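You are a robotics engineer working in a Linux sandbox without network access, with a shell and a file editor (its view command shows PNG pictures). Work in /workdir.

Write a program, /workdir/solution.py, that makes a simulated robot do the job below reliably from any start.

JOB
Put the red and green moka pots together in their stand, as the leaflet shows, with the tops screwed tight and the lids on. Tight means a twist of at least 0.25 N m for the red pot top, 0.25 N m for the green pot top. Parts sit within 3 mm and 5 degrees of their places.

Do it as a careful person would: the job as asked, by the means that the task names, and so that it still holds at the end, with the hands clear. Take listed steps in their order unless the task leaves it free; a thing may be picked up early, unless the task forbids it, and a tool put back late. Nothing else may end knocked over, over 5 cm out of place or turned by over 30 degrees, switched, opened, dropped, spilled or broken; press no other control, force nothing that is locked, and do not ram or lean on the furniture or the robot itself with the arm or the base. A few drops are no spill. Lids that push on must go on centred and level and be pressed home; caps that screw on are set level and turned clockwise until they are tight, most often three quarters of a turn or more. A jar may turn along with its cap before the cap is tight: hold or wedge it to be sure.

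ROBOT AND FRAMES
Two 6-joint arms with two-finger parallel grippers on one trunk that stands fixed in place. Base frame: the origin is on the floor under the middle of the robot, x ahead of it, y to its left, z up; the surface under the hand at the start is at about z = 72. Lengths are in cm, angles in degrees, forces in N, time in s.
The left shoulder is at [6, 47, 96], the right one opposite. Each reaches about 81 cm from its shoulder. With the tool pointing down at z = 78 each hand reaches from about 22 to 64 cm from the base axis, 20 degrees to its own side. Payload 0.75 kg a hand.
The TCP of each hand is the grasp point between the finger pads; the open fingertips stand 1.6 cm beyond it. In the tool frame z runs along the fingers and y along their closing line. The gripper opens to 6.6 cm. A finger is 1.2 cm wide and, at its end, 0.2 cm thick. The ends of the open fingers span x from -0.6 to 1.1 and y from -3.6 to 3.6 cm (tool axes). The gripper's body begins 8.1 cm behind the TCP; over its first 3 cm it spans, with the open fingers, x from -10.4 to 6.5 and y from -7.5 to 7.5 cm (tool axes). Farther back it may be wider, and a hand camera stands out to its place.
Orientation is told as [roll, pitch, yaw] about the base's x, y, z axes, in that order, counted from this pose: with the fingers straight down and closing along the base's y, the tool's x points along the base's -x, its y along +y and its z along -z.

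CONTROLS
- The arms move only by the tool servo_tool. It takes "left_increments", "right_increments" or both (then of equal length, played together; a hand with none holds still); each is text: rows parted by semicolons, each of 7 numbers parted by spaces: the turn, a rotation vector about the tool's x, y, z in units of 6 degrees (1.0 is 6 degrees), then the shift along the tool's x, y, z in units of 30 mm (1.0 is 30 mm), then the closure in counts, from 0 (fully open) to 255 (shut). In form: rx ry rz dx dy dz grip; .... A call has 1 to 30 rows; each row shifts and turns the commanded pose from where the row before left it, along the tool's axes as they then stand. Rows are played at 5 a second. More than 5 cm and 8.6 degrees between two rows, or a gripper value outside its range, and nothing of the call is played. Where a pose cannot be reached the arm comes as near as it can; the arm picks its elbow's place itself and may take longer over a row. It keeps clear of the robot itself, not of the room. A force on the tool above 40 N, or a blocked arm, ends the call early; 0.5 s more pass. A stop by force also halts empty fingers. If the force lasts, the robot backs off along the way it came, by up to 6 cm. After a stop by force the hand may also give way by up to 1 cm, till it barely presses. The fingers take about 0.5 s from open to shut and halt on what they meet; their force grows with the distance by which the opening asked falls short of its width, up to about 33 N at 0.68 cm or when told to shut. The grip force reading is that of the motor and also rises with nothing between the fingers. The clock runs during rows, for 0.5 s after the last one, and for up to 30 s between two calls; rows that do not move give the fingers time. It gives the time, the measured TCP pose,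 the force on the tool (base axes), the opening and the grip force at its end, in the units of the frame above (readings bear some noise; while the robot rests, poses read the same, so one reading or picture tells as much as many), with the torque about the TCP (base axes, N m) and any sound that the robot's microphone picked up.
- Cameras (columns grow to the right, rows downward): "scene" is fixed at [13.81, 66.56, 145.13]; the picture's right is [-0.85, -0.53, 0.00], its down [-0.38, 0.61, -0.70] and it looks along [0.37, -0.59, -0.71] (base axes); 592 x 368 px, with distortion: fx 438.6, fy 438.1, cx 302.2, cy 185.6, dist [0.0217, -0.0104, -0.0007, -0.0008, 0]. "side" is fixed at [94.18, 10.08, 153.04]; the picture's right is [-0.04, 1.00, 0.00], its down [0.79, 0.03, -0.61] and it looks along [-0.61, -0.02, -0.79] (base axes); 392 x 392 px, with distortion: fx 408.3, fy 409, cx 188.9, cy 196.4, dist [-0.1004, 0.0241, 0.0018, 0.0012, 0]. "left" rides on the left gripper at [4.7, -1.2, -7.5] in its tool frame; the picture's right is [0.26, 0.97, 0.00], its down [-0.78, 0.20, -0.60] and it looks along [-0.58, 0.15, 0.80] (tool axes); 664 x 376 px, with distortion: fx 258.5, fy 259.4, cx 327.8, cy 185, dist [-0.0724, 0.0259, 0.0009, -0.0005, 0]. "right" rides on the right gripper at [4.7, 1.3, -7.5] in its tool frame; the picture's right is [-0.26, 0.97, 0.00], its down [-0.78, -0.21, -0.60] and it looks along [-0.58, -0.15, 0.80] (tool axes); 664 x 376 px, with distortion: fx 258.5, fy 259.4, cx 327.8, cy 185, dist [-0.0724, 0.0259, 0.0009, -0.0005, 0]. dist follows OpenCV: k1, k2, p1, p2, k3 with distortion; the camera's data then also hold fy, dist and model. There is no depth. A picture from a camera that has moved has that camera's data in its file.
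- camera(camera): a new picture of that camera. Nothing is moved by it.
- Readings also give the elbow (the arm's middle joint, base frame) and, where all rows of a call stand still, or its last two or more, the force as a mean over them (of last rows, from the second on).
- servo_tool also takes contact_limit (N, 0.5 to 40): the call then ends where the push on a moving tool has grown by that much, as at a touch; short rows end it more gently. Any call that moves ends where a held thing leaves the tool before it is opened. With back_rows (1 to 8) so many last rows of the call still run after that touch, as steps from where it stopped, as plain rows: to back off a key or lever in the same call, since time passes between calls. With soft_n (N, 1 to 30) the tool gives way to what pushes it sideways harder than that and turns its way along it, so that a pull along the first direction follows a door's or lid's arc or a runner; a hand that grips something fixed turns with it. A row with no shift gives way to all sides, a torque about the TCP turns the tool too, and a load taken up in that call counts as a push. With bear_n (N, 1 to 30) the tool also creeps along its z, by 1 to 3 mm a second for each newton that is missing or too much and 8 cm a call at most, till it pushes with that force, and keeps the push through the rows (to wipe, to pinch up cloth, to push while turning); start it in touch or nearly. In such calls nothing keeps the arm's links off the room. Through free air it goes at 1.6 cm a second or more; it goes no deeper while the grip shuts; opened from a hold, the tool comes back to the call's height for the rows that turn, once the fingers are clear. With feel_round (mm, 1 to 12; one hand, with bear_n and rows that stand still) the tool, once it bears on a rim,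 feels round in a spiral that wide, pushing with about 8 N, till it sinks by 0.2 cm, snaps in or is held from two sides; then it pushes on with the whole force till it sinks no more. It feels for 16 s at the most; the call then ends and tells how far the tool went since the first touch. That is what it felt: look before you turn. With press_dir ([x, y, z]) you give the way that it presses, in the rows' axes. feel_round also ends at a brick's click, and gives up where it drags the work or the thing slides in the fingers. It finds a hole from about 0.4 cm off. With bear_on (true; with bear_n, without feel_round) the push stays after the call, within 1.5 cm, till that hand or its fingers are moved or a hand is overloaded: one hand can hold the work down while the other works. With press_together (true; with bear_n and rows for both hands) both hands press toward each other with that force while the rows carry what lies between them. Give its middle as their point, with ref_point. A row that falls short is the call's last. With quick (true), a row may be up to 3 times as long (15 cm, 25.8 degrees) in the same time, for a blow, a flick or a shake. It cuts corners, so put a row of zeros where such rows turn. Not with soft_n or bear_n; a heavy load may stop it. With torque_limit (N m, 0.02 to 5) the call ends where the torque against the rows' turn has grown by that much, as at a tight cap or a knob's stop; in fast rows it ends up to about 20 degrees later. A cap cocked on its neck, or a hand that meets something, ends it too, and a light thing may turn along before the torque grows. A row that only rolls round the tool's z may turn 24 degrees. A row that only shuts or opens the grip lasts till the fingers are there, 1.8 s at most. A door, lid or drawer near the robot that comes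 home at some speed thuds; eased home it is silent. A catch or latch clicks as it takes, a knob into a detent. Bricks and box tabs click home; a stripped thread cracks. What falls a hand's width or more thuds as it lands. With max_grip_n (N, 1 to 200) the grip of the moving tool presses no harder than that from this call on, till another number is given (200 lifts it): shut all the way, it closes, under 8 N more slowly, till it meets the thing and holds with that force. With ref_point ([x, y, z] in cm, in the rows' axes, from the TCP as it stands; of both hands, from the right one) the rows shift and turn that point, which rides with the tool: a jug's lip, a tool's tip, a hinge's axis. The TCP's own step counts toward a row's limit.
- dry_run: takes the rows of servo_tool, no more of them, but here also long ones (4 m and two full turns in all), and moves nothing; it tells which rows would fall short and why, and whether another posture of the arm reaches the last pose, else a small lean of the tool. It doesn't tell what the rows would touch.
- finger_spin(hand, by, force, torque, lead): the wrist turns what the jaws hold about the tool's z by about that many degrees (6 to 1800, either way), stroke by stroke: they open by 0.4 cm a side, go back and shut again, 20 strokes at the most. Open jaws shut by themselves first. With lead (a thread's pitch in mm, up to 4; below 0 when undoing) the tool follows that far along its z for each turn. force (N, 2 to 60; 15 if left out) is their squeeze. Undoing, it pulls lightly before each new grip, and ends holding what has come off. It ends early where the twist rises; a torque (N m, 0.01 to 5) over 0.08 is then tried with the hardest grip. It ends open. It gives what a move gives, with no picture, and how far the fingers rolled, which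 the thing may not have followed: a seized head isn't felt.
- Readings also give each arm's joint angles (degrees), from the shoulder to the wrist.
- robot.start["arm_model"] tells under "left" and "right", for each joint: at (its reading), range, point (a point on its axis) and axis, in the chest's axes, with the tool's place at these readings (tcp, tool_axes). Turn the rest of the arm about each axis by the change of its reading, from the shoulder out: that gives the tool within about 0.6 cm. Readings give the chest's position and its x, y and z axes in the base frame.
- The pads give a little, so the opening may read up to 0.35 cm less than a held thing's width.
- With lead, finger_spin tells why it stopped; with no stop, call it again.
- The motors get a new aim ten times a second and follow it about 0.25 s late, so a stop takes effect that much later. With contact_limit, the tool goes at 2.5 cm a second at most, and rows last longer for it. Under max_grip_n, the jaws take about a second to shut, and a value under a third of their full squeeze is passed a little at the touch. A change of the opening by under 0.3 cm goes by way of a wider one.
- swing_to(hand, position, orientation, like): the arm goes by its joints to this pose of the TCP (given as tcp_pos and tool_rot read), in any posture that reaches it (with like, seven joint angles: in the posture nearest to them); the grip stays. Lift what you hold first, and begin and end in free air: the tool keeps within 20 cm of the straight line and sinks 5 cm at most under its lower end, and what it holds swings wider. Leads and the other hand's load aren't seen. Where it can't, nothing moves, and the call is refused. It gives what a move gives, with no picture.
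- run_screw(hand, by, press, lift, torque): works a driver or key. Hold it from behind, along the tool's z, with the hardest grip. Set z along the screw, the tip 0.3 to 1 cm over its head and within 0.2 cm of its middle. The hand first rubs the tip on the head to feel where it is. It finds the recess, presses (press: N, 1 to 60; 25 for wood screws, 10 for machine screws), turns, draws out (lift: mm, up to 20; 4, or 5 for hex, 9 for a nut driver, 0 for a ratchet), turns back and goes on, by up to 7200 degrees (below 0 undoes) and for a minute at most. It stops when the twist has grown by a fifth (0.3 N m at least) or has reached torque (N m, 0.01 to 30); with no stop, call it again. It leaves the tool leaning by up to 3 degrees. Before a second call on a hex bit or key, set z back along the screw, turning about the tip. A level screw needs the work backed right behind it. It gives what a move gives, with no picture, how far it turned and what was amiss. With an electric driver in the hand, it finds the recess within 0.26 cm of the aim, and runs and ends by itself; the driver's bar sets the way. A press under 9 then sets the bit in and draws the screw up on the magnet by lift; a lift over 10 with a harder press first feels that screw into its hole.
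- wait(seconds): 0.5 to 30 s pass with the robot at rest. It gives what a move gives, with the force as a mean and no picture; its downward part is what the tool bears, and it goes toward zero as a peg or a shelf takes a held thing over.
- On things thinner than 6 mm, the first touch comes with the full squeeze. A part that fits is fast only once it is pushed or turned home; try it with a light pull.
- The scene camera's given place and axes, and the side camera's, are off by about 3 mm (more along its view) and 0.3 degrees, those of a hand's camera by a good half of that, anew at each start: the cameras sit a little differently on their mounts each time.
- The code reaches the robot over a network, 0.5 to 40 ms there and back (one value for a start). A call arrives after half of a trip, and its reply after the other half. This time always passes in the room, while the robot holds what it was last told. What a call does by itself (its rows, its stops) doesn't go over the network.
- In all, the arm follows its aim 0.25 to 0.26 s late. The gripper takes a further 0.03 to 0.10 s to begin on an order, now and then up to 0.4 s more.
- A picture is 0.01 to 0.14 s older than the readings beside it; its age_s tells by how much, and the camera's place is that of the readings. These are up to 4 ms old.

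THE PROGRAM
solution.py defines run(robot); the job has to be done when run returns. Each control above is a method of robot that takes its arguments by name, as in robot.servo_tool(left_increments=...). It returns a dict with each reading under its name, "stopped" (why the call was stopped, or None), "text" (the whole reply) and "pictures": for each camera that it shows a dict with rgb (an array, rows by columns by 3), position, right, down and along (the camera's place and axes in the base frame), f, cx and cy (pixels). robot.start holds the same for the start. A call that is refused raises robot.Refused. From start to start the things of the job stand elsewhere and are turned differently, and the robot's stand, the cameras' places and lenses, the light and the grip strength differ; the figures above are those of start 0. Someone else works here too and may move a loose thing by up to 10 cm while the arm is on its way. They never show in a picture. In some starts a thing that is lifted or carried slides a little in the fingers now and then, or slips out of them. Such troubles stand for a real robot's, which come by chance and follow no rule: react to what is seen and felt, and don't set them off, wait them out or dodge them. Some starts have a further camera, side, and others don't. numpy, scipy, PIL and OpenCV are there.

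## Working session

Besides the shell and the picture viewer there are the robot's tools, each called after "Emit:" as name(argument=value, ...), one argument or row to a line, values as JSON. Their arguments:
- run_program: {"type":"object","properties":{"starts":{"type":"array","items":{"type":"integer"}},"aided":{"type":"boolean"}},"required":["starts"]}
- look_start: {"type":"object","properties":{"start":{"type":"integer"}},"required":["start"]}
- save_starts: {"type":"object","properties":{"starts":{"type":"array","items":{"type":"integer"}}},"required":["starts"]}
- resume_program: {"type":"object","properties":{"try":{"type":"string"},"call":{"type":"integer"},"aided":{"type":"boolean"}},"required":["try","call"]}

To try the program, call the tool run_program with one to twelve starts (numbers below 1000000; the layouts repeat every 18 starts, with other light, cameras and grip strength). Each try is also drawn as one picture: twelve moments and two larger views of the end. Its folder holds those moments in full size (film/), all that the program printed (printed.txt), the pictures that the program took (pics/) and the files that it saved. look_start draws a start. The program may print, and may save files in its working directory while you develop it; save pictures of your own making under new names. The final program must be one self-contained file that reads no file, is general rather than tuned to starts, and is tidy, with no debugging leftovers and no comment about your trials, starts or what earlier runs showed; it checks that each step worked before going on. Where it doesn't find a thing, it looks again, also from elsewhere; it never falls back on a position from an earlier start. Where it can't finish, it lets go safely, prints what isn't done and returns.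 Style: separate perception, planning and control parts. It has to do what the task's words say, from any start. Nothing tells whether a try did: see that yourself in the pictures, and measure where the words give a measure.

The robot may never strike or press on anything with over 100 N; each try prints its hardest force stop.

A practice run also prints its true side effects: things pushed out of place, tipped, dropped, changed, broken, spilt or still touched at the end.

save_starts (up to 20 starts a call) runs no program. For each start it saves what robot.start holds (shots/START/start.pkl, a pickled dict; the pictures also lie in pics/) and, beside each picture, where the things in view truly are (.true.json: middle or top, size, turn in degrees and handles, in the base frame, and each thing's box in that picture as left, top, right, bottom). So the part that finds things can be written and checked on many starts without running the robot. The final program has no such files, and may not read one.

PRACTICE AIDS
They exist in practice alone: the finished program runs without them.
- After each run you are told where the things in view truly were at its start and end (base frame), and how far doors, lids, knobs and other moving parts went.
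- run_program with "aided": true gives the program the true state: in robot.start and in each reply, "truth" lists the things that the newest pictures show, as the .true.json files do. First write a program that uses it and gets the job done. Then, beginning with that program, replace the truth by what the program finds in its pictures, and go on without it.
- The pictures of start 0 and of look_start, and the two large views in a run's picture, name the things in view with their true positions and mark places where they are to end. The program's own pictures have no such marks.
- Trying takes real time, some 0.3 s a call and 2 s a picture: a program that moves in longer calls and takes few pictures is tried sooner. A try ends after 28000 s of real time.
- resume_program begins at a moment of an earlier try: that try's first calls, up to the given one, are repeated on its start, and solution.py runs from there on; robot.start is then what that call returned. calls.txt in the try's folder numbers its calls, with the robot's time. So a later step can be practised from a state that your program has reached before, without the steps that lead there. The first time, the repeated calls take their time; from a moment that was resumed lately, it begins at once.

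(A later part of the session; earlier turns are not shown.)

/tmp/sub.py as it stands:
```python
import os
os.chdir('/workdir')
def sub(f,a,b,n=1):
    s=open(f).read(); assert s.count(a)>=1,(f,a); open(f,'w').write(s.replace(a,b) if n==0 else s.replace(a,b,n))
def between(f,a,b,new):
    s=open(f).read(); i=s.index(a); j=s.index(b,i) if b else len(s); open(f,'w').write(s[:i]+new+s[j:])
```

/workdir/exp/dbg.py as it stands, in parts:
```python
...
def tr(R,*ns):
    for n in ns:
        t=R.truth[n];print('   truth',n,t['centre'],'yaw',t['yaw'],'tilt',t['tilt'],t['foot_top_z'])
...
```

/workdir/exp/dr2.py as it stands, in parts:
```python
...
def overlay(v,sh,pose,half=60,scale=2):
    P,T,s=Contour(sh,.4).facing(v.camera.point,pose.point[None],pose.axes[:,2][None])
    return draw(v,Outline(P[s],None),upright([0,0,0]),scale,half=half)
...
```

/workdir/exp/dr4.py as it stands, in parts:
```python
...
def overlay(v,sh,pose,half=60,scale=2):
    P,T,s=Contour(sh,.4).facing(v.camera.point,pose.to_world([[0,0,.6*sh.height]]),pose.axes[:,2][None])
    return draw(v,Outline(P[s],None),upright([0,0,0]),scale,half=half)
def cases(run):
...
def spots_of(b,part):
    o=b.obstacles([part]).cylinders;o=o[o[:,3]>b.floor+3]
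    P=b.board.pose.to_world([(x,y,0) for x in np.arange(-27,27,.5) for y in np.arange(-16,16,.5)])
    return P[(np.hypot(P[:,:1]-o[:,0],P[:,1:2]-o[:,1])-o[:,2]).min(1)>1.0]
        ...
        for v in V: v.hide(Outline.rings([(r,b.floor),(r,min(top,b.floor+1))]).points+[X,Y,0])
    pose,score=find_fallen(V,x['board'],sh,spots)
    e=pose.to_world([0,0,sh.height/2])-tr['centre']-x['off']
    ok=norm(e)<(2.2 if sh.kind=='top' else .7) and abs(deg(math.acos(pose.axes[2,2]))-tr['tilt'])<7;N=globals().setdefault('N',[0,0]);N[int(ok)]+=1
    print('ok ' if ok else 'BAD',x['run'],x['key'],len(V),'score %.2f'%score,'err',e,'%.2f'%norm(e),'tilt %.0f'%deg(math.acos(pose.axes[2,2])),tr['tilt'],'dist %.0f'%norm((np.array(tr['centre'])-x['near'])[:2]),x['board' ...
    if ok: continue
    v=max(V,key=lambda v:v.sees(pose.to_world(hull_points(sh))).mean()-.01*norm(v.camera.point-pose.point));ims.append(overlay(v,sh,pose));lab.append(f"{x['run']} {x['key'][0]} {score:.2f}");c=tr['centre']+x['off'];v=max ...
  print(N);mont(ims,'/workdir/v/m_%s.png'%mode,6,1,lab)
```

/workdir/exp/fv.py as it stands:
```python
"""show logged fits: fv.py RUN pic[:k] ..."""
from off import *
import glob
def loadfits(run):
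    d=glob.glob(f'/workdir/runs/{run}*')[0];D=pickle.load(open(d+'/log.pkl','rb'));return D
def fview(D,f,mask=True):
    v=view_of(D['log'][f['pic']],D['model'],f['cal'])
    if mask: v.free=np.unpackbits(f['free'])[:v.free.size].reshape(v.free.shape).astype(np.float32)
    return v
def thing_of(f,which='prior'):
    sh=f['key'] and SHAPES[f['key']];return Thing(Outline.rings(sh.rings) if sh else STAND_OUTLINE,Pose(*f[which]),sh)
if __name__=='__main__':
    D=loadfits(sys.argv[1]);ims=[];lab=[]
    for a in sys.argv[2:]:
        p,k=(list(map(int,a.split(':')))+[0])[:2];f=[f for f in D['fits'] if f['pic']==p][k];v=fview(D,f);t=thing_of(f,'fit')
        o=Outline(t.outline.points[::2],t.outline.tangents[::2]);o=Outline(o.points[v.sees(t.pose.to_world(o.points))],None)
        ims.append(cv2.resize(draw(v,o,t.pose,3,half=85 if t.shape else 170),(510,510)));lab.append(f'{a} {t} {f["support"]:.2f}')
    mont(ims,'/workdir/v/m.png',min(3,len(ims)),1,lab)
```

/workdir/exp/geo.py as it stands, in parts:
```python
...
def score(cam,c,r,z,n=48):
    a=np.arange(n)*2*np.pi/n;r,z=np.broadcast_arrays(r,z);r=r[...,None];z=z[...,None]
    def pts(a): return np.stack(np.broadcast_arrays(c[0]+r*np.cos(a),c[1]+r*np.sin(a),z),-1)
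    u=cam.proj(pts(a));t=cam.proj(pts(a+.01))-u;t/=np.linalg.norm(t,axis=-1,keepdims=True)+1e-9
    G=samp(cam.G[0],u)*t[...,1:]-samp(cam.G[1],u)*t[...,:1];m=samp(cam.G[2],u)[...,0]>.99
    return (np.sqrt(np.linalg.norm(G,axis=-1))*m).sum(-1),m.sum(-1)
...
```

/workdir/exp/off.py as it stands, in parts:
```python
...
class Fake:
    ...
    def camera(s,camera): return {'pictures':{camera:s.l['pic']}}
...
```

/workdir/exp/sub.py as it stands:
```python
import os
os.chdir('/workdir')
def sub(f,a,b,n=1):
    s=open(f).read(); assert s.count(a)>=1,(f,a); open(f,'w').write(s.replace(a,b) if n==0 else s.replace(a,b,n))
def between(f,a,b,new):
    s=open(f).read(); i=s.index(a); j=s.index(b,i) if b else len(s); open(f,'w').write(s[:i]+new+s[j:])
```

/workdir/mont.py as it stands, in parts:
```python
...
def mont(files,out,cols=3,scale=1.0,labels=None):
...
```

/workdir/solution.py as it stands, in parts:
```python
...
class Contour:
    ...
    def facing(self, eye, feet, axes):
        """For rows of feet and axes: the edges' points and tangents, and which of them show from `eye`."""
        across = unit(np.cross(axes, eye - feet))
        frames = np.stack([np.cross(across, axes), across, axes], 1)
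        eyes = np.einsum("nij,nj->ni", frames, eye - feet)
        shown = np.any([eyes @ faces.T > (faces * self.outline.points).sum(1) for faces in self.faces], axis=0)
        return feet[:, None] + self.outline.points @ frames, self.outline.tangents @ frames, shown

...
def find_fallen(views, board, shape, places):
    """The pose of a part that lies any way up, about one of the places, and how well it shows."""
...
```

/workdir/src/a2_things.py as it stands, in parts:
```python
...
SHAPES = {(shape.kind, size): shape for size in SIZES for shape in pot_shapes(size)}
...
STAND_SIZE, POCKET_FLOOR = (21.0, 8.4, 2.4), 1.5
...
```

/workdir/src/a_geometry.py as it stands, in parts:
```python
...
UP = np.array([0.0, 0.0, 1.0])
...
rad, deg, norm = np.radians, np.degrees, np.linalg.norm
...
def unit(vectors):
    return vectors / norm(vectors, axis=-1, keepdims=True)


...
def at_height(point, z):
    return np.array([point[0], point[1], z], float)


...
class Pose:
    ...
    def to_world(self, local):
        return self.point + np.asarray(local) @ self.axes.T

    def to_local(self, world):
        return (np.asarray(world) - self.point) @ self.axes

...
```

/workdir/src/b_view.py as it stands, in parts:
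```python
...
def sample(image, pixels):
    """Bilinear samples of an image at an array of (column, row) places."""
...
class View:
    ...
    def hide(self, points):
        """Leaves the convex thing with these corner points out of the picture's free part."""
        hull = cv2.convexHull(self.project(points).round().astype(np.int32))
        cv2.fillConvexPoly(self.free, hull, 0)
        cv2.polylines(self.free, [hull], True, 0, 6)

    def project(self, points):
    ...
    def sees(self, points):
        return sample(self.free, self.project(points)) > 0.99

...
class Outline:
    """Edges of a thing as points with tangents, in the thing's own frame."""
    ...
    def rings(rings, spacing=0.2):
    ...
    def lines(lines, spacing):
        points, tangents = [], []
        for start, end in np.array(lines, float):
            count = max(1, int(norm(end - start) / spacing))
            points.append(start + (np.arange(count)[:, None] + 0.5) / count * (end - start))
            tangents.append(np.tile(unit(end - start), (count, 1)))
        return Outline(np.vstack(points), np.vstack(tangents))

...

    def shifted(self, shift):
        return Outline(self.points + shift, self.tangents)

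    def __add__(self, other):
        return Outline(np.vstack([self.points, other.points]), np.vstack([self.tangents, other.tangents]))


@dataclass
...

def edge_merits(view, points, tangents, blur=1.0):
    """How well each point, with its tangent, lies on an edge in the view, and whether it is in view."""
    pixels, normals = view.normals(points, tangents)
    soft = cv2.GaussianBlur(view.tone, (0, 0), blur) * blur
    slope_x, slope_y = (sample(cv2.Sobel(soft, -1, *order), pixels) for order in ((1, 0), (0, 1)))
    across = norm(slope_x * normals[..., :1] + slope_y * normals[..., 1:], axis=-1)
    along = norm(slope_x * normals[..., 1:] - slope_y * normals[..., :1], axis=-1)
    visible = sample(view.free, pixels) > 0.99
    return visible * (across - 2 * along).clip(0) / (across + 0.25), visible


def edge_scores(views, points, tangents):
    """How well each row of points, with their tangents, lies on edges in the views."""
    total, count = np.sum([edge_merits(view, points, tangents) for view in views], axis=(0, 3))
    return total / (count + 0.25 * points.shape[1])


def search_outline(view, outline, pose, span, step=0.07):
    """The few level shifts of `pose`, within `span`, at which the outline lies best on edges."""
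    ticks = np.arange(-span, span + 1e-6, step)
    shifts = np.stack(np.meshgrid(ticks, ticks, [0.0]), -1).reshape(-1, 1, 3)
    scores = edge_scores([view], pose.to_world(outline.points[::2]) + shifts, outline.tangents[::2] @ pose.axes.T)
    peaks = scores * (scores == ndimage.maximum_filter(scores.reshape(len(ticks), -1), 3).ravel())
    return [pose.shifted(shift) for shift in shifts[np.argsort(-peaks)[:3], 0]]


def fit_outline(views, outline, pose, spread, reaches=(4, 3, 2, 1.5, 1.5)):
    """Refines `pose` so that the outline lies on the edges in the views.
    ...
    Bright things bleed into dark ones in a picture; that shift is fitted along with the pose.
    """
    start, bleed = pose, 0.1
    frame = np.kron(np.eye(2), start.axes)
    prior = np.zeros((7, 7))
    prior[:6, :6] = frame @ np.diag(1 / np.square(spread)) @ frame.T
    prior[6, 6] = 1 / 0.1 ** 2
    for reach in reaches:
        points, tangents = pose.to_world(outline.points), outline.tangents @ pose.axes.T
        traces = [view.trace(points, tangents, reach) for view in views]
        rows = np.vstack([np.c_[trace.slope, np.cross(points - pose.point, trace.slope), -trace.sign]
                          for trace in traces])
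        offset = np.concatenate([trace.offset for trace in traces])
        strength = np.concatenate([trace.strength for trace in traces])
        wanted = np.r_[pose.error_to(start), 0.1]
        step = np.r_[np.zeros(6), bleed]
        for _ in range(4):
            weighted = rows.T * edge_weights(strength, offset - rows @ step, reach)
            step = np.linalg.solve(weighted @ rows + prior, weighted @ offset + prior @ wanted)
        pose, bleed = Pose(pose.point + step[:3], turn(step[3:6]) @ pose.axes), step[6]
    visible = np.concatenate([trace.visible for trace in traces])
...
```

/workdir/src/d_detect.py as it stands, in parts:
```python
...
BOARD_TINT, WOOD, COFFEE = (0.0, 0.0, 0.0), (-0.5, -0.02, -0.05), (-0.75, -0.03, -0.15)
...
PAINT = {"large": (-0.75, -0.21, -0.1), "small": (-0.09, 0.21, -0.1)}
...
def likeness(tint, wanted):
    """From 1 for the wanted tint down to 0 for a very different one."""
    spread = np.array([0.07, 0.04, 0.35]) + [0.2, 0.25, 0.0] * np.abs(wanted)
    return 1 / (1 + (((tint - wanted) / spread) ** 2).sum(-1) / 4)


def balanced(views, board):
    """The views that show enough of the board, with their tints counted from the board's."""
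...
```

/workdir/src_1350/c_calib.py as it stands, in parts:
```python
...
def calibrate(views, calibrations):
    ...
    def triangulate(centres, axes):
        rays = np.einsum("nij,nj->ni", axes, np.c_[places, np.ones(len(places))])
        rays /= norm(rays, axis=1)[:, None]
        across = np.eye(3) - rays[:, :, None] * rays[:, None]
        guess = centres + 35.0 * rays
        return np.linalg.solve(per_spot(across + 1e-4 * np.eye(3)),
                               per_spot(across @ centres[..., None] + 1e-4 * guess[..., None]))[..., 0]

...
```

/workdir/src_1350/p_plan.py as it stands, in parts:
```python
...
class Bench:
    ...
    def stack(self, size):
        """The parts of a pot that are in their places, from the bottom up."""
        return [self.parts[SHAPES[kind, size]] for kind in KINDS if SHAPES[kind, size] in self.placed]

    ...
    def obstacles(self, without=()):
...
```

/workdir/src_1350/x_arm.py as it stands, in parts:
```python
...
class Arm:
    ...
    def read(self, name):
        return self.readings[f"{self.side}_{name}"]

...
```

View /workdir/v/m_near.png

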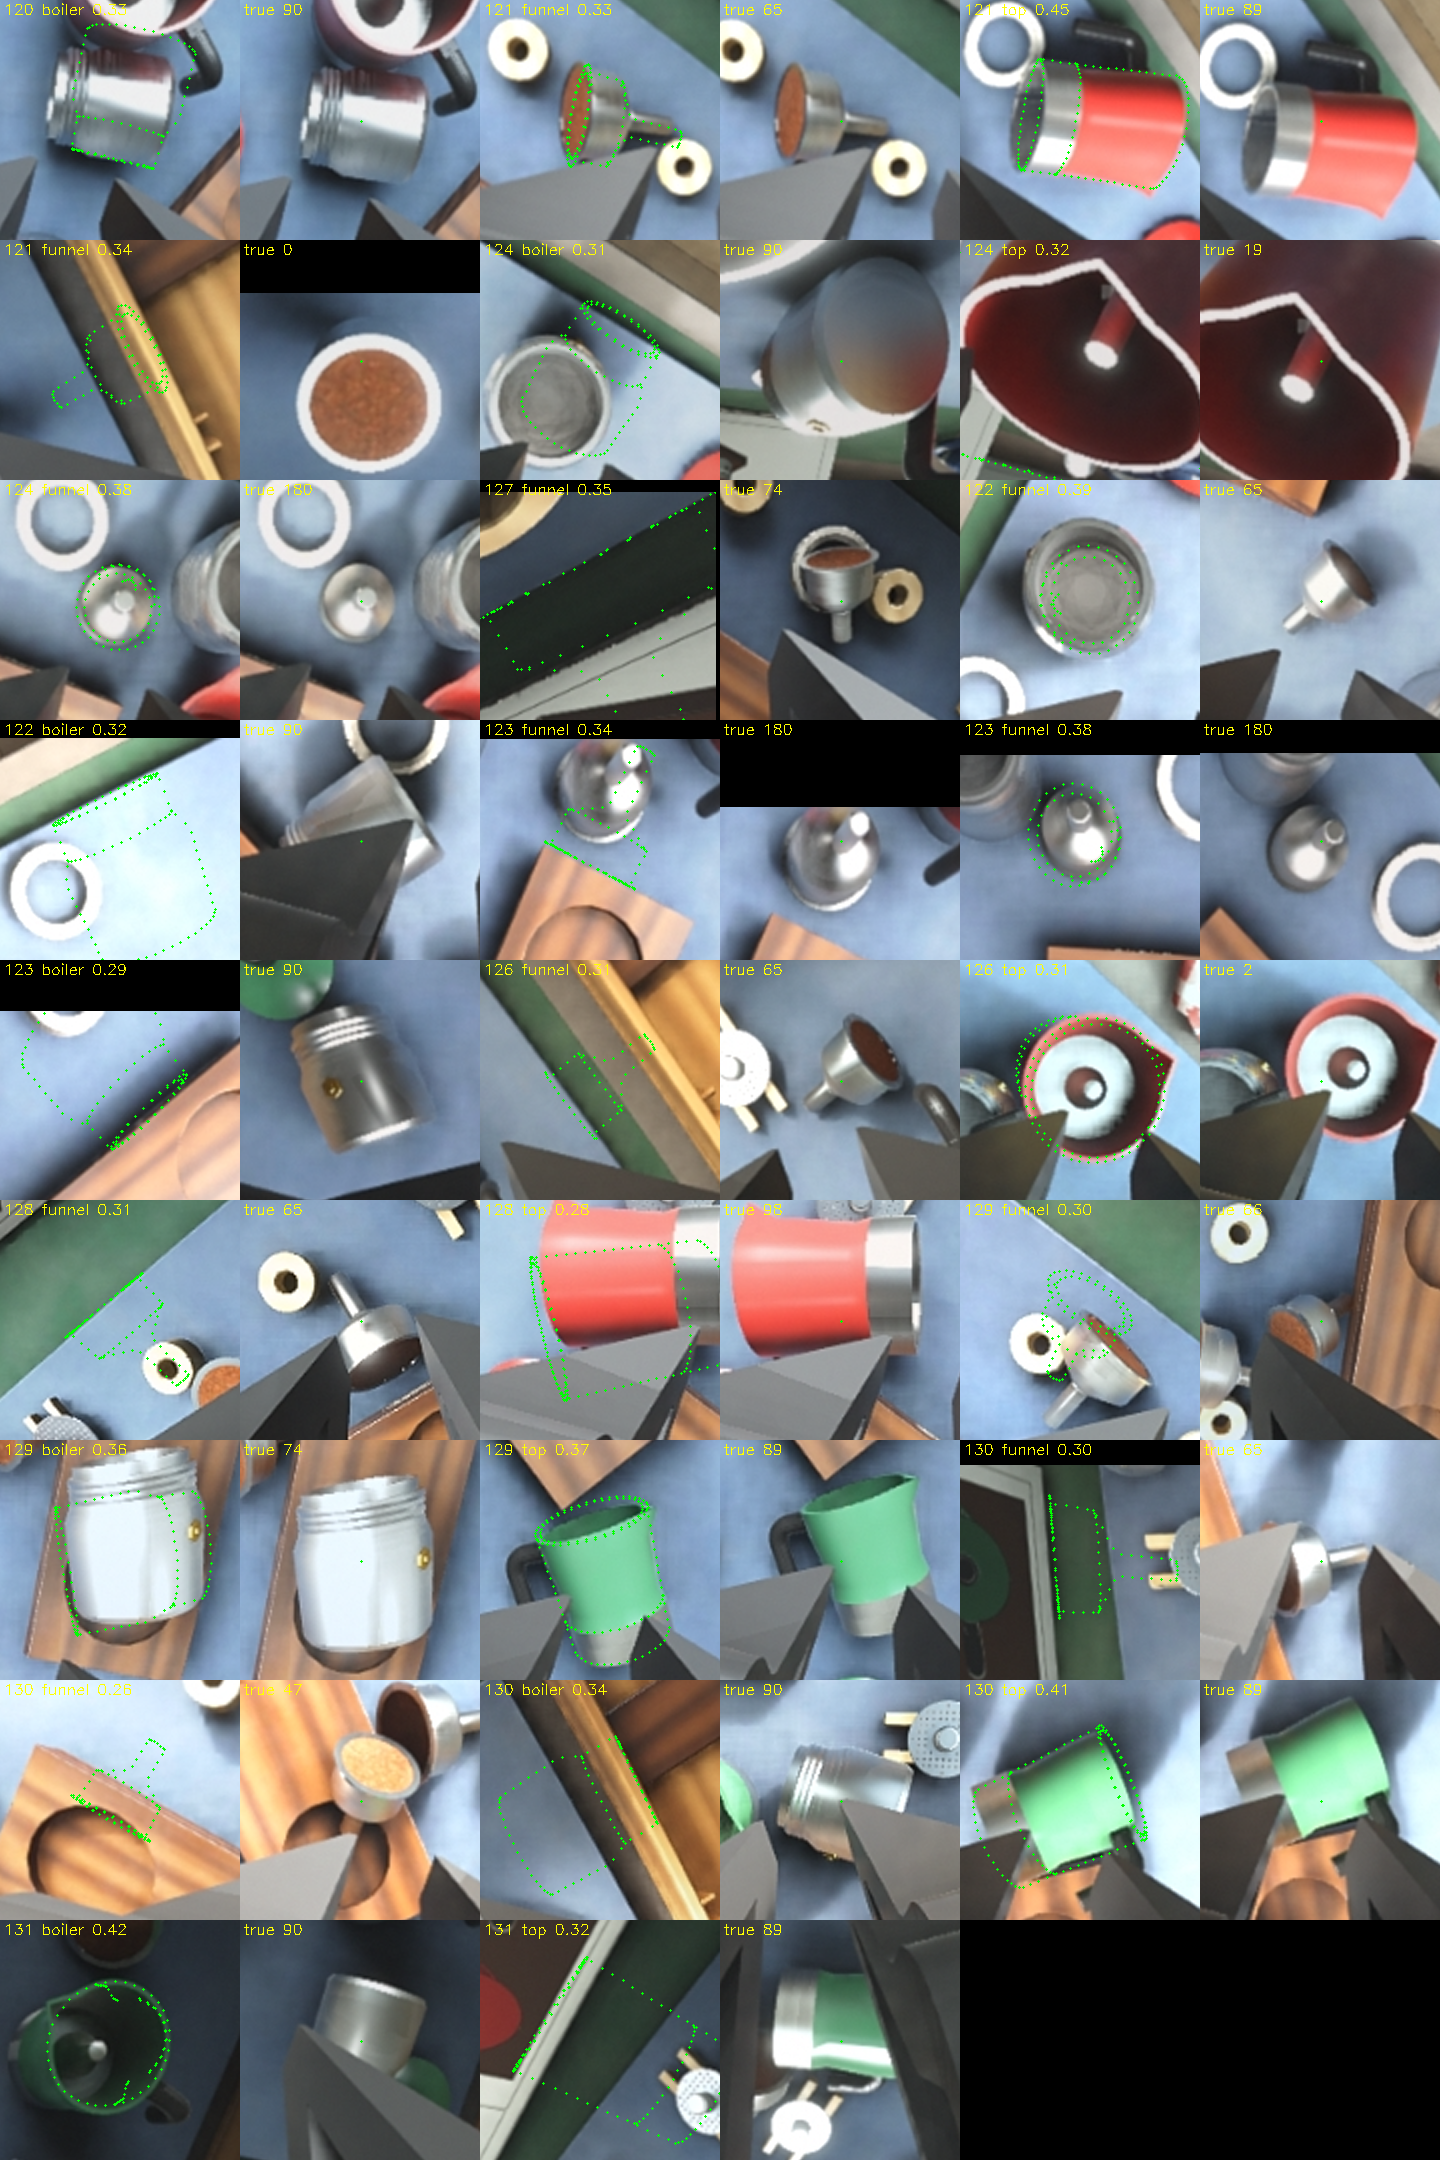

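View /workdir/v/m_all.png

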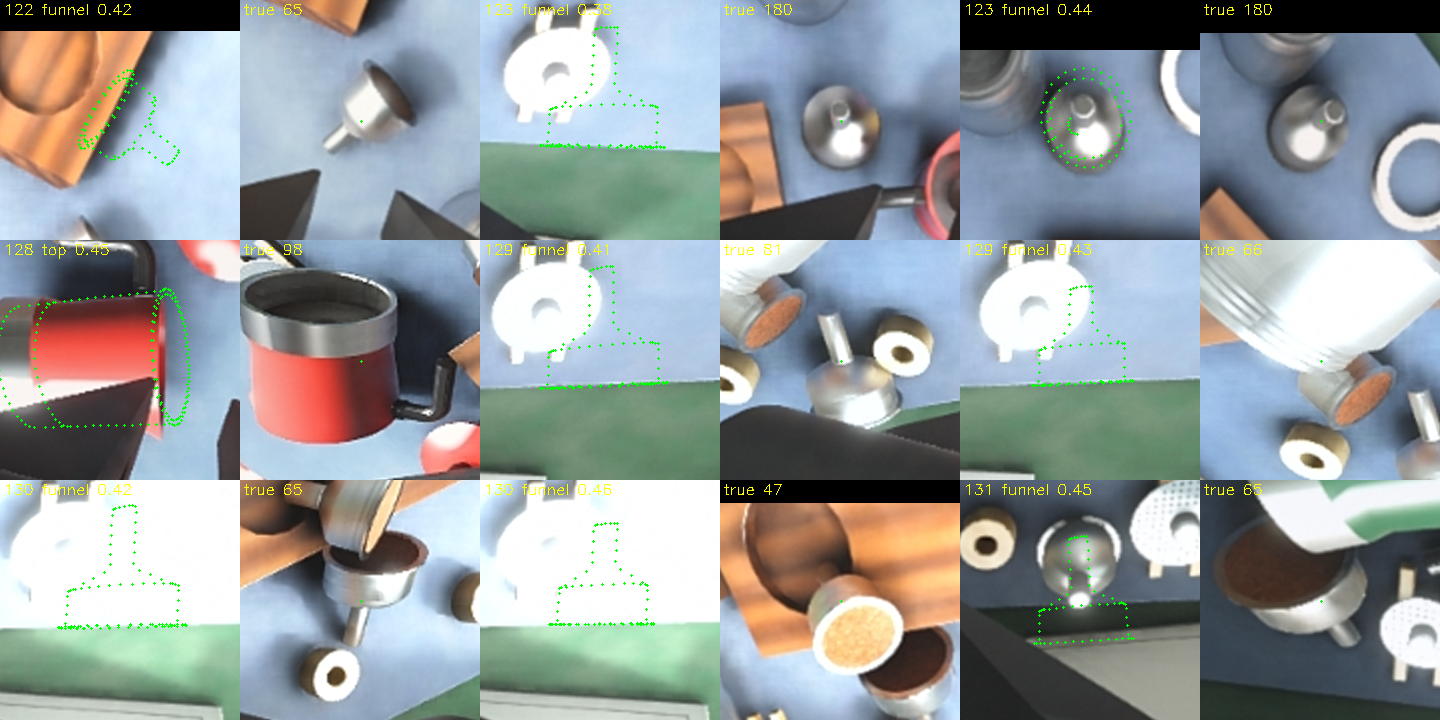

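```bash
cd /workdir; cat > src/e_fallen.py <<'E'

# ======================================================================================
# Perception: parts that have fallen over
# ======================================================================================

METAL = (-0.2, 0.0, 0.0)
DIRECTIONS = 12  # that the edges in a picture are sorted into


def sharp_edges(view):
    """For each direction, a picture of how clearly a sharp edge runs across it. Shadows have soft edges."""
    sharp = cv2.GaussianBlur(view.tone, (0, 0), 0.7) - cv2.GaussianBlur(view.tone, (0, 0), 3.0)
    by_x, by_y = (cv2.Sobel(sharp, -1, *order) for order in ((1, 0), (0, 1)))
    squared, doubled = cv2.cartToPolar((by_x ** 2 - by_y ** 2).sum(2), 2 * (by_x * by_y).sum(2))
    merit = 255 * view.free * squared / (squared + 0.1 ** 2)
    return [np.uint8(merit * (2 * np.cos(doubled - 2 * np.pi * i / DIRECTIONS) - 1).clip(0)) for i in range(DIRECTIONS)]


def hue_marks(view, tint):
    """A picture of where the view shows this hue rather than the board's or the stand's."""
    fits = [likeness(view.tint * [1, 1, 0], np.multiply(hue, [1, 1, 0])) ** 2 for hue in (tint, BOARD_TINT, WOOD)]
    return cv2.blur(np.float32(fits[0] / (sum(fits) + 0.1)), (21, 21))


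class Contour:
    """The edges that a round part shows to a camera, whichever way it lies: its two sides and its rings."""

    def __init__(self, shape, spacing):
        corners = np.array([(0.0, *corner) for corner in shape.profile])
        sides = [Outline.lines(list(zip(side, side[1:])), spacing * 0.7) for side in (corners, corners * [1, -1, 1])]
        self.outline = sides[0] + sides[1]
        self.faces = np.tile([1.0, 0.0, -0.7], (2, len(self.outline.points), 1))  # on either side of each edge
        for ring, end, side in [(shape.profile[0], -1, 1), (shape.profile[-2], 0, 1),
                                (shape.rings[0], 1, 1), (shape.rings[1], 1, 0)]:
            outline = Outline.rings([ring], spacing)
            faces = np.broadcast_arrays(UP * end, outline.points * [side, side, 0])
            self.outline, self.faces = self.outline + outline, np.hstack([self.faces, faces])
        self.groups = np.eye(3)[np.minimum(np.arange(len(self.outline.points)) // len(sides[0].points), 2)]

    def facing(self, eye, feet, axes):
        """For rows of feet and axes: the edges' points and tangents, and which of them show from `eye`."""
        across = unit(np.cross(axes, eye - feet))
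        frames = np.stack([np.cross(across, axes), across, axes], 1)
        eyes = np.einsum("nij,nj->ni", frames, eye - feet)
        shown = np.any([eyes @ faces.T > (faces * self.outline.points).sum(1) for faces in self.faces], axis=0)
        return feet[:, None] + self.outline.points @ frames, self.outline.tangents @ frames, shown


class FallenSearch:
    """Looks for a part that lies any way up. A guess is given by the part's middle and its axis."""

    def __init__(self, views, shape):
        self.views, self.shape, self.contour = views, shape, Contour(shape, 1.0)
        self.edges = [sharp_edges(view) for view in views]
        self.marks = [hue_marks(view, PAINT[shape.size] if shape.kind == "top" else METAL) for view in views]
        self.middle = 0.6 * shape.height

    def hue_scores(self, middles):
        seen = np.array([view.sees(middles) for view in self.views])
        marks = [sample(marks, view.project(middles)) for view, marks in zip(self.views, self.marks)]
        return (seen * marks).sum(0) / (seen.sum(0) + 1.0)

    def scores(self, middles, axes, slack):
        """How well each guess fits the hues, and the edges within `slack` pixels."""
        hits, lengths = np.zeros((2, len(middles), 3))
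        for view, layers in zip(self.views, self.edges):
            box, rows = np.ones((slack, slack)), view.sees(middles)
            layers = np.float32([cv2.blur(cv2.dilate(layer, box), box.shape) for layer in layers]) / 255
            points, tangents, shown = self.contour.facing(view.camera.point, (middles - axes * self.middle)[rows], axes[rows])
            pixels = view.project(points)
            step_x, step_y = (view.project(points + 0.1 * tangents) - pixels).T
            column, row = np.clip(pixels.round(), 0, np.array(view.free.shape[::-1]) - 1).astype(int).T
            direction = np.round(np.arctan2(step_x, -step_y) / np.pi * DIRECTIONS).astype(int) % DIRECTIONS
            length = shown.T * view.free[row, column] * np.hypot(step_x, step_y).clip(0, 1)
            hits[rows] += (length * (layers - layers.mean(0))[direction, row, column]).T @ self.contour.groups
            lengths[rows] += length.T @ self.contour.groups
        return ((hits / (lengths + 2 * self.contour.groups.sum(0))).clip(0).prod(1) * self.hue_scores(middles)) ** (1 / 3)

    def resting_heights(self, axes):
        """How high the middle is over the part's lowest point."""
        return np.max([radius * norm(axes[:, :2], axis=1) + (self.middle - height) * axes[:, 2]
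                       for radius, height in self.shape.profile], axis=0)

    def best(self, spots):
        """The best pose over any of these spots of the board, and its score."""
        random, floor = np.random.default_rng(0), spots[0, 2]
        middles = random.choice(spots[np.argsort(-self.hue_scores(spots + UP * self.shape.radius))[:500]], 40000)
        axes = unit(random.normal(size=middles.shape))
        middles[:, 2] += self.resting_heights(axes)
        middles[::3, 2] += random.uniform(0.0, STAND_SIZE[2], len(middles[::3]))
        scores = self.scores(middles, axes, 7)
        for slack, count in ((7, 300), (5, 150), (5, 70), (3, 30), (3, 15), (3, 8), (1, 6), (1, 4), (1, 3)):
            best, stray = np.repeat(np.argsort(-scores)[:count], 30), np.c_[np.tile(np.linspace(0, slack + 1, 30), count)]
            middles, axes = random.normal(middles[best], 0.06 * stray), unit(random.normal(axes[best], 0.03 * stray))
            middles[:, 2] = np.maximum(middles[:, 2], floor - 0.3 + self.resting_heights(axes))
            scores = self.scores(middles, axes, slack).reshape(count, -1)
            scores = (scores * (scores == scores.max(1, keepdims=True))).ravel()
        middle, axis = middles[scores.argmax()], axes[scores.argmax()]
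        across = unit(np.cross(UP, axis))
        return Pose(middle - axis * self.middle, np.c_[np.cross(across, axis), across, axis]), scores.max()
E
python3 - <<'E'
import sys;sys.path.insert(0,'exp')
from sub import *
f='exp/dr4.py'
sub(f,"find_fallen(V,x['board'],sh,spots)","FallenSearch(balanced(V,x['board']),sh).best(spots)")
sub(f,"'/workdir/v/m_%s.png'%mode","'/workdir/v/m_%s_%s.png'%(mode,sys.argv[3])")
sub(f,"print(N);mont","print(N);ims and mont")
E
cd exp; export OMP_NUM_THREADS=1; (timeout 560 python3 dr4.py 035 all boiler top > /tmp/a.txt 2>&1 &) ; timeout 560 python3 dr4.py 035 all funnel | cut -c1-150; sleep 30; cat /tmp/a.txt
```

```text
ok  122 ('funnel', 'large') 26 score 0.24 err [ 0.12 -0.32  0.17] 0.38 tilt 70 65 dist 3 [18. -8.  1.] 8.0s
ok  122 ('funnel', 'small') 26 score 0.18 err [ 0.19  0.24 -0.27] 0.40 tilt 71 65 dist 2 [10.  2.  1.] 7.9s
BAD 123 ('funnel', 'large') 26 score 0.09 err [-13.92 -40.93  -1.01] 43.24 tilt 67 180 dist 11 [14.  2.  2.] 6.2s
BAD 123 ('funnel', 'small') 26 score 0.13 err [-1.43 -0.01 -0.95] 1.72 tilt 56 180 dist 9 [-9.  9.  2.] 6.2s
ok  126 ('funnel', 'large') 26 score 0.23 err [-0.02  0.01  0.01] 0.02 tilt 65 65 dist 3 [ 17. -11.   2.] 6.8s
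ok  126 ('funnel', 'small') 26 score 0.24 err [0.03 0.25 0.03] 0.25 tilt 70 65 dist 2 [-18.  -8.   2.] 7.9s
ok  128 ('funnel', 'large') 26 score 0.14 err [ 0.32 -0.18  0.08] 0.37 tilt 72 65 dist 3 [-7. -7.  2.] 7.3s
BAD 128 ('funnel', 'small') 26 score 0.17 err [ 0.31 -0.01  0.14] 0.34 tilt 74 65 dist 3 [ 2. -7.  2.] 8.0s
ok  129 ('funnel', 'large') 22 score 0.21 err [-0.17  0.16  0.05] 0.23 tilt 84 81 dist 4 [  1. -11.   2.] 6.6s
ok  129 ('funnel', 'small') 26 score 0.12 err [-0.01 -0.08 -0.02] 0.09 tilt 63 66 dist 0 [-2. -6.  1.] 7.9s
BAD 130 ('funnel', 'large') 26 score 0.14 err [ 0.42 -0.05  0.29] 0.51 tilt 76 65 dist 2 [-3. -8.  1.] 6.8s
BAD 130 ('funnel', 'small') 26 score 0.08 err [  7.62 -12.25  -1.85] 14.55 tilt 84 47 dist 1 [-5. -3.  3.] 6.1s
BAD 131 ('funnel', 'large') 22 score 0.16 err [0.09 1.01 0.78] 1.28 tilt 73 65 dist 0 [-18. -11.   1.] 6.2s
[6, 7]
ok  122 ('boiler', 'large') 26 score 0.24 err [0.11 0.09 0.07] 0.15 tilt 90 90 dist 8 [-1.  6.  3.] 8.0s
ok  122 ('top', 'small') 26 score 0.27 err [-0.55  0.78 -1.34] 1.65 tilt 77 79 dist 5 [-11.  -3.   6.] 8.7s
ok  123 ('boiler', 'small') 26 score 0.21 err [-0.12  0.05  0.2 ] 0.24 tilt 87 90 dist 9 [-19.   7.   2.] 6.4s
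ok  123 ('top', 'small') 26 score 0.23 err [-1.62 -0.47 -0.03] 1.69 tilt 88 89 dist 7 [-15.  -8.   2.] 6.7s
BAD 126 ('boiler', 'large') 26 score 0.15 err [-0.53 -0.12  0.63] 0.83 tilt 157 0 dist 1 [16.  3.  3.] 7.2s
BAD 126 ('top', 'large') 26 score 0.16 err [0.79 3.29 0.77] 3.47 tilt 141 2 dist 2 [20. -0.  4.] 8.3s
BAD 128 ('boiler', 'large') 26 score 0.19 err [-0.15 -0.77  0.51] 0.94 tilt 17 0 dist 2 [ 9. 11.  3.] 7.3s
ok  128 ('top', 'large') 26 score 0.19 err [0.9  1.35 0.17] 1.63 tilt 94 98 dist 6 [12. -6.  3.] 8.7s
ok  129 ('boiler', 'large') 26 score 0.26 err [ 0.05 -0.06 -0.02] 0.08 tilt 72 74 dist 6 [ 4. -1.  5.] 9.0s
ok  129 ('top', 'small') 26 score 0.27 err [ 1.52 -0.62  0.51] 1.72 tilt 90 89 dist 7 [-15.   6.   2.] 8.9s
ok  130 ('boiler', 'small') 26 score 0.21 err [ 0.13 -0.09 -0.06] 0.17 tilt 90 90 dist 4 [-18.  -6.   2.] 7.4s
ok  130 ('top', 'small') 26 score 0.31 err [ 0.29 -1.16 -1.26] 1.74 tilt 89 89 dist 4 [-13.   2.   4.] 7.8s
ok  131 ('boiler', 'small') 26 score 0.22 err [ 0.   -0.02  0.28] 0.28 tilt 86 90 dist 9 [-19.   8.   2.] 6.5s
ok  131 ('top', 'small') 26 score 0.30 err [-1.3  -0.65  0.66] 1.60 tilt 87 89 dist 7 [-15.  -5.   2.] 9.1s
[3, 11]
```

View /workdir/v/m_all_funnel.png

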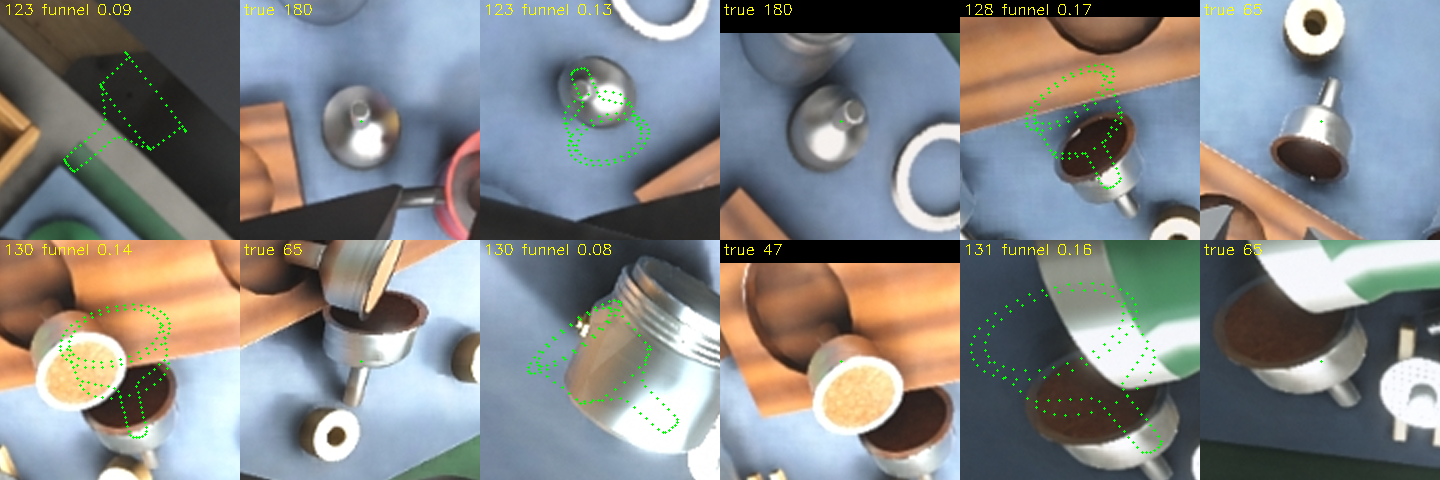

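```bash
cd /workdir; python3 - <<'E'
import sys;sys.path.insert(0,'exp')
from sub import *
f='src/b_view.py'
sub(f,'''    def shifted(self, shift):
        return Outline(self.points + shift, self.tangents)
''','''    def shifted(self, shift):
        return Outline(self.points + shift, self.tangents)

    def shown(self, pose, eye):
        """The points and tangents that a thing in this pose shows to an eye; for these edges, to any eye."""
        return pose.to_world(self.points), self.tangents @ pose.axes.T
''')
s=open(f).read();i=s.index('def edge_merits');j=s.index('def search_outline')
s=s[:i]+'''def edge_scores(views, points, tangents):
    """How well each row of points, with their tangents, lies on edges in the views."""
    total, count = 0.0, 0.25 * points.shape[1]
    for view in views:
        pixels, normals = view.normals(points, tangents)
        soft = cv2.GaussianBlur(view.tone, (0, 0), 1.0)
        slope_x, slope_y = (sample(cv2.Sobel(soft, -1, *order), pixels) for order in ((1, 0), (0, 1)))
        across = norm(slope_x * normals[..., :1] + slope_y * normals[..., 1:], axis=-1)
        along = norm(slope_x * normals[..., 1:] - slope_y * normals[..., :1], axis=-1)
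        visible = sample(view.free, pixels) > 0.99
        total += (visible * (across - 2 * along).clip(0) / (across + 0.25)).sum(1)
        count += visible.sum(1)
    return total / count


'''+s[j:]
open(f,'w').write(s)
sub(f,'''    scores = edge_scores([view], pose.to_world(outline.points[::2]) + shifts, outline.tangents[::2] @ pose.axes.T)
''','''    points, tangents = outline.shown(pose, view.camera.point)
    scores = edge_scores([view], points[::2] + shifts, tangents[::2])
''')
sub(f,'''        points, tangents = pose.to_world(outline.points), outline.tangents @ pose.axes.T
        traces = [view.trace(points, tangents, reach) for view in views]
        rows = np.vstack([np.c_[trace.slope, np.cross(points - pose.point, trace.slope), -trace.sign]
                          for trace in traces])
''','''        curves = [outline.shown(pose, view.camera.point) for view in views]
        traces = [view.trace(*curve, reach) for view, curve in zip(views, curves)]
        rows = np.vstack([np.c_[trace.slope, np.cross(points - pose.point, trace.slope), -trace.sign]
                          for trace, (points, _) in zip(traces, curves)])
''')
f='src/e_fallen.py'
sub(f,'''self.outline.tangents @ frames, shown

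''','''self.outline.tangents @ frames, shown

    def shown(self, pose, eye):
        """The points and tangents that a part in this pose shows to an eye."""
        points, tangents, shown = self.facing(eye, pose.point[None], pose.axes[None, :, 2])
        return points[shown], tangents[shown]

''')
sub(f,'''        return ((hits / (lengths + 2 * self.contour.groups.sum(0))).clip(0).prod(1) * self.hue_scores(middles)) ** (1 / 3)
''','''        sizes = self.contour.groups.sum(0)
        shares = (hits + sizes * np.c_[hits.sum(1) / (lengths + 2 * sizes).sum(1)]) / (lengths + 2 * sizes)
        return (shares.clip(0).prod(1) * shares[:, 2] * self.hue_scores(middles)) ** 0.25
''')
s=open(f).read();i=s.index('        middle, axis = middles[scores.argmax()]')
s=s[:i]+'''        fits = [self.fit(middles[i], axes[i]) for i in np.argsort(-scores)[:count]]
        axes = np.array([fit.pose.axes[:, 2] for fit in fits])
        scores = self.scores([fit.pose.point for fit in fits] + axes * self.middle, axes, 3)
        return fits[scores.argmax()], scores.max()

    def fit(self, middle, axis):
        across = unit(np.cross(UP, axis))
        pose = Pose(middle - axis * self.middle, np.c_[np.cross(across, axis), across, axis])
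        return fit_outline(self.views, Contour(self.shape, 0.3), pose, [0.5, 0.5, 0.5, 0.2, 0.2, 1e-3])
'''
s=s.replace("((7, 300), (5, 150), (5, 70), (3, 30), (3, 15), (3, 8), (1, 6), (1, 4), (1, 3))","((7, 400), (5, 200), (5, 100), (3, 50), (3, 20), (3, 8))")
open(f,'w').write(s)
f='exp/dr4.py'
sub(f,"pose.to_world([[0,0,.6*sh.height]])","pose.point[None]")
sub(f,"pose,score=FallenSearch(balanced(V,x['board']),sh).best(spots)","fit,score=FallenSearch(balanced(V,x['board']),sh).best(spots);pose=fit.pose")
sub(f,"'score %.2f'%score","'score %.2f sup %.2f seen %.2f'%(score,fit.support,fit.seen)")
E
cd exp; export OMP_NUM_THREADS=1; (timeout 560 python3 dr4.py 035 all boiler top > /tmp/a.txt 2>&1 &) ; timeout 560 python3 dr4.py 035 all funnel | cut -c1-160; sleep 25; cat /tmp/a.txt
```

```text
ok  122 ('funnel', 'large') 26 score 0.25 sup 0.54 seen 0.46 err [ 0.11 -0.13  0.16] 0.23 tilt 63 65 dist 3 [18. -8.  1.] 10.2s
ok  122 ('funnel', 'small') 26 score 0.20 sup 0.57 seen 0.50 err [ 0.1   0.07 -0.01] 0.12 tilt 66 65 dist 2 [10.  2.  1.] 10.2s
BAD 123 ('funnel', 'large') 26 score 0.11 sup 0.23 seen 0.30 err [-14.31 -41.63  -1.55] 44.05 tilt 64 180 dist 11 [14.  2.  2.] 7.9s
BAD 123 ('funnel', 'small') 26 score 0.17 sup 0.26 seen 0.31 err [-0.9   0.63 -1.07] 1.53 tilt 47 180 dist 9 [-9.  9.  2.] 7.4s
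ok  126 ('funnel', 'large') 26 score 0.22 sup 0.54 seen 0.35 err [-0.02  0.07  0.04] 0.09 tilt 64 65 dist 3 [ 17. -11.   2.] 7.7s
ok  126 ('funnel', 'small') 26 score 0.24 sup 0.45 seen 0.50 err [ 0.02  0.21 -0.02] 0.21 tilt 71 65 dist 2 [-18.  -8.   2.] 8.5s
ok  128 ('funnel', 'large') 26 score 0.21 sup 0.33 seen 0.44 err [0.03 0.39 0.41] 0.57 tilt 69 65 dist 3 [-7. -7.  2.] 7.5s
ok  128 ('funnel', 'small') 26 score 0.19 sup 0.59 seen 0.53 err [ 0.01 -0.05 -0.  ] 0.06 tilt 66 65 dist 3 [ 2. -7.  2.] 8.6s
ok  129 ('funnel', 'large') 22 score 0.19 sup 0.58 seen 0.40 err [-0.1   0.14  0.11] 0.21 tilt 82 81 dist 4 [  1. -11.   2.] 9.2s
ok  129 ('funnel', 'small') 26 score 0.13 sup 0.46 seen 0.35 err [-0.09 -0.08 -0.01] 0.12 tilt 67 66 dist 0 [-2. -6.  1.] 9.8s
BAD 130 ('funnel', 'large') 26 score 0.17 sup 0.37 seen 0.46 err [0.39 0.01 0.25] 0.47 tilt 73 65 dist 2 [-3. -8.  1.] 8.3s
BAD 130 ('funnel', 'small') 26 score 0.12 sup 0.21 seen 0.17 err [  7.48 -12.15  -1.81] 14.38 tilt 83 47 dist 1 [-5. -3.  3.] 7.4s
ok  131 ('funnel', 'large') 22 score 0.18 sup 0.44 seen 0.39 err [ 0.23  0.03 -0.2 ] 0.31 tilt 65 65 dist 0 [-18. -11.   1.] 7.5s
[4, 9]
ok  122 ('boiler', 'large') 26 score 0.28 sup 0.52 seen 0.38 err [0.06 0.03 0.03] 0.07 tilt 92 90 dist 8 [-1.  6.  3.] 11.1s
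ok  122 ('top', 'small') 26 score 0.32 sup 0.66 seen 0.49 err [-0.6   0.69 -1.25] 1.55 tilt 79 79 dist 5 [-11.  -3.   6.] 12.2s
ok  123 ('boiler', 'small') 26 score 0.23 sup 0.50 seen 0.31 err [-0.06  0.07 -0.06] 0.11 tilt 88 90 dist 9 [-19.   7.   2.] 8.0s
ok  123 ('top', 'small') 26 score 0.27 sup 0.56 seen 0.43 err [-1.63 -0.44  0.  ] 1.68 tilt 89 89 dist 7 [-15.  -8.   2.] 7.8s
ok  126 ('boiler', 'large') 26 score 0.26 sup 0.46 seen 0.26 err [-0.2  -0.12  0.01] 0.23 tilt 5 0 dist 1 [16.  3.  3.] 8.4s
BAD 126 ('top', 'large') 26 score 0.20 sup 0.28 seen 0.29 err [1.87 2.59 0.56] 3.24 tilt 149 2 dist 2 [20. -0.  4.] 9.8s
BAD 128 ('boiler', 'large') 26 score 0.26 sup 0.41 seen 0.28 err [-0.15 -0.45  0.34] 0.58 tilt 7 0 dist 2 [ 9. 11.  3.] 8.9s
ok  128 ('top', 'large') 26 score 0.20 sup 0.72 seen 0.39 err [1.17 0.91 0.25] 1.51 tilt 98 98 dist 6 [12. -6.  3.] 12.5s
ok  129 ('boiler', 'large') 26 score 0.30 sup 0.49 seen 0.48 err [-0.01  0.07  0.  ] 0.07 tilt 74 74 dist 6 [ 4. -1.  5.] 10.8s
ok  129 ('top', 'small') 26 score 0.30 sup 0.60 seen 0.50 err [ 1.56 -0.55  0.66] 1.78 tilt 89 89 dist 7 [-15.   6.   2.] 11.4s
ok  130 ('boiler', 'small') 26 score 0.24 sup 0.51 seen 0.48 err [0.11 0.03 0.  ] 0.12 tilt 91 90 dist 4 [-18.  -6.   2.] 9.3s
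ok  130 ('top', 'small') 26 score 0.32 sup 0.60 seen 0.44 err [ 0.3  -1.13 -1.15] 1.63 tilt 89 89 dist 4 [-13.   2.   4.] 10.3s
ok  131 ('boiler', 'small') 26 score 0.24 sup 0.47 seen 0.26 err [-0.09 -0.02  0.15] 0.18 tilt 83 90 dist 9 [-19.   8.   2.] 8.0s
```

```bash
cd /workdir/exp; cat > dr5.py <<'E'
from dr4 import *
ims=[];lab=[]
for x in cases('035'):
    if x['key'][0]=='top' and x['run'] not in('126','128'): continue
    sh=SHAPES[x['key']];tr=x['truth'];b=x['bench'];spots=spots_of(b,b.parts[sh]);V=x['V'](x['ids'])
    for X,Y,r,top in b.obstacles([b.stand,b.parts[sh]]).cylinders:
        for v in V: v.hide(Outline.rings([(r,b.floor),(r,min(top,b.floor+1))]).points+[X,Y,0])
    S=FallenSearch(balanced(V,x['board']),sh);h=S.hue_scores(spots+UP*sh.radius);c=tr['centre']+x['off']
    ht=S.hue_scores(at_height(c,b.floor+sh.radius)[None])[0]
    print(x['run'],x['key'],tr['tilt'],'hue true %.2f max %.2f rank %d'%(ht,h.max(),(h>ht).sum()),flush=True)
    if tr['tilt']==180:
        m=c-UP*.1*sh.height;a=unit(np.array([[0.01,0,-1]]));f=S.fit(m,a[0]);print([S.scores(m[None],a,k) for k in(7,3)],f.support,f.pose.point-c,S.scores(f.pose.to_world([[0,0,S.middle]]),f.pose.axes[None,:,2],3))
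    im=np.zeros((66,110));L=((x['board'].to_local(spots)[:,:2]+[27,16])*2).round().astype(int);im[L[:,1],L[:,0]]=h
    im=cv2.applyColorMap(np.uint8(cv2.resize(im,None,fx=3,fy=3,interpolation=0).clip(0,.7)*360),cv2.COLORMAP_JET);cv2.circle(im,tuple(((x['board'].to_local(c)[:2]+[27,16])*6).astype(int)),18,(255,255,255),1);ims.append(im);lab.append(f"{x['run']} {x['key'][0]}")
mont(ims,'/workdir/v/m.png',4,1,lab)
E
python3 dr5.py
```

```text
122 ('funnel', 'large') 65 hue true 0.53 max 0.55 rank 3
122 ('funnel', 'small') 65 hue true 0.42 max 0.50 rank 59
122 ('boiler', 'large') 90 hue true 0.53 max 0.57 rank 54
123 ('funnel', 'large') 180 hue true 0.56 max 0.57 rank 8
[array([0.03]), array([0.1])] 0.5020218956504586 [ 0.06 -0.04  2.81] [0.12]
123 ('funnel', 'small') 180 hue true 0.58 max 0.58 rank 2
[array([0.08]), array([0.16])] 0.5339308578745199 [-0.02 -0.03  2.16] [0.16]
123 ('boiler', 'small') 90 hue true 0.50 max 0.57 rank 46
126 ('funnel', 'large') 65 hue true 0.50 max 0.55 rank 32
126 ('funnel', 'small') 65 hue true 0.52 max 0.56 rank 24
126 ('boiler', 'large') 0 hue true 0.58 max 0.58 rank 3
126 ('top', 'large') 2 hue true 0.28 max 0.52 rank 183
128 ('funnel', 'large') 65 hue true 0.48 max 0.54 rank 26
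128 ('funnel', 'small') 65 hue true 0.46 max 0.53 rank 66
128 ('boiler', 'large') 0 hue true 0.57 max 0.59 rank 15
128 ('top', 'large') 98 hue true 0.70 max 0.76 rank 31
129 ('funnel', 'large') 81 hue true 0.50 max 0.56 rank 24
129 ('funnel', 'small') 66 hue true 0.41 max 0.54 rank 109
129 ('boiler', 'large') 74 hue true 0.54 max 0.59 rank 39
130 ('funnel', 'large') 65 hue true 0.46 max 0.54 rank 196
130 ('funnel', 'small') 47 hue true 0.33 max 0.52 rank 1205
130 ('boiler', 'small') 90 hue true 0.51 max 0.56 rank 47
131 ('funnel', 'large') 65 hue true 0.46 max 0.57 rank 64
131 ('boiler', 'small') 90 hue true 0.56 max 0.59 rank 26
```

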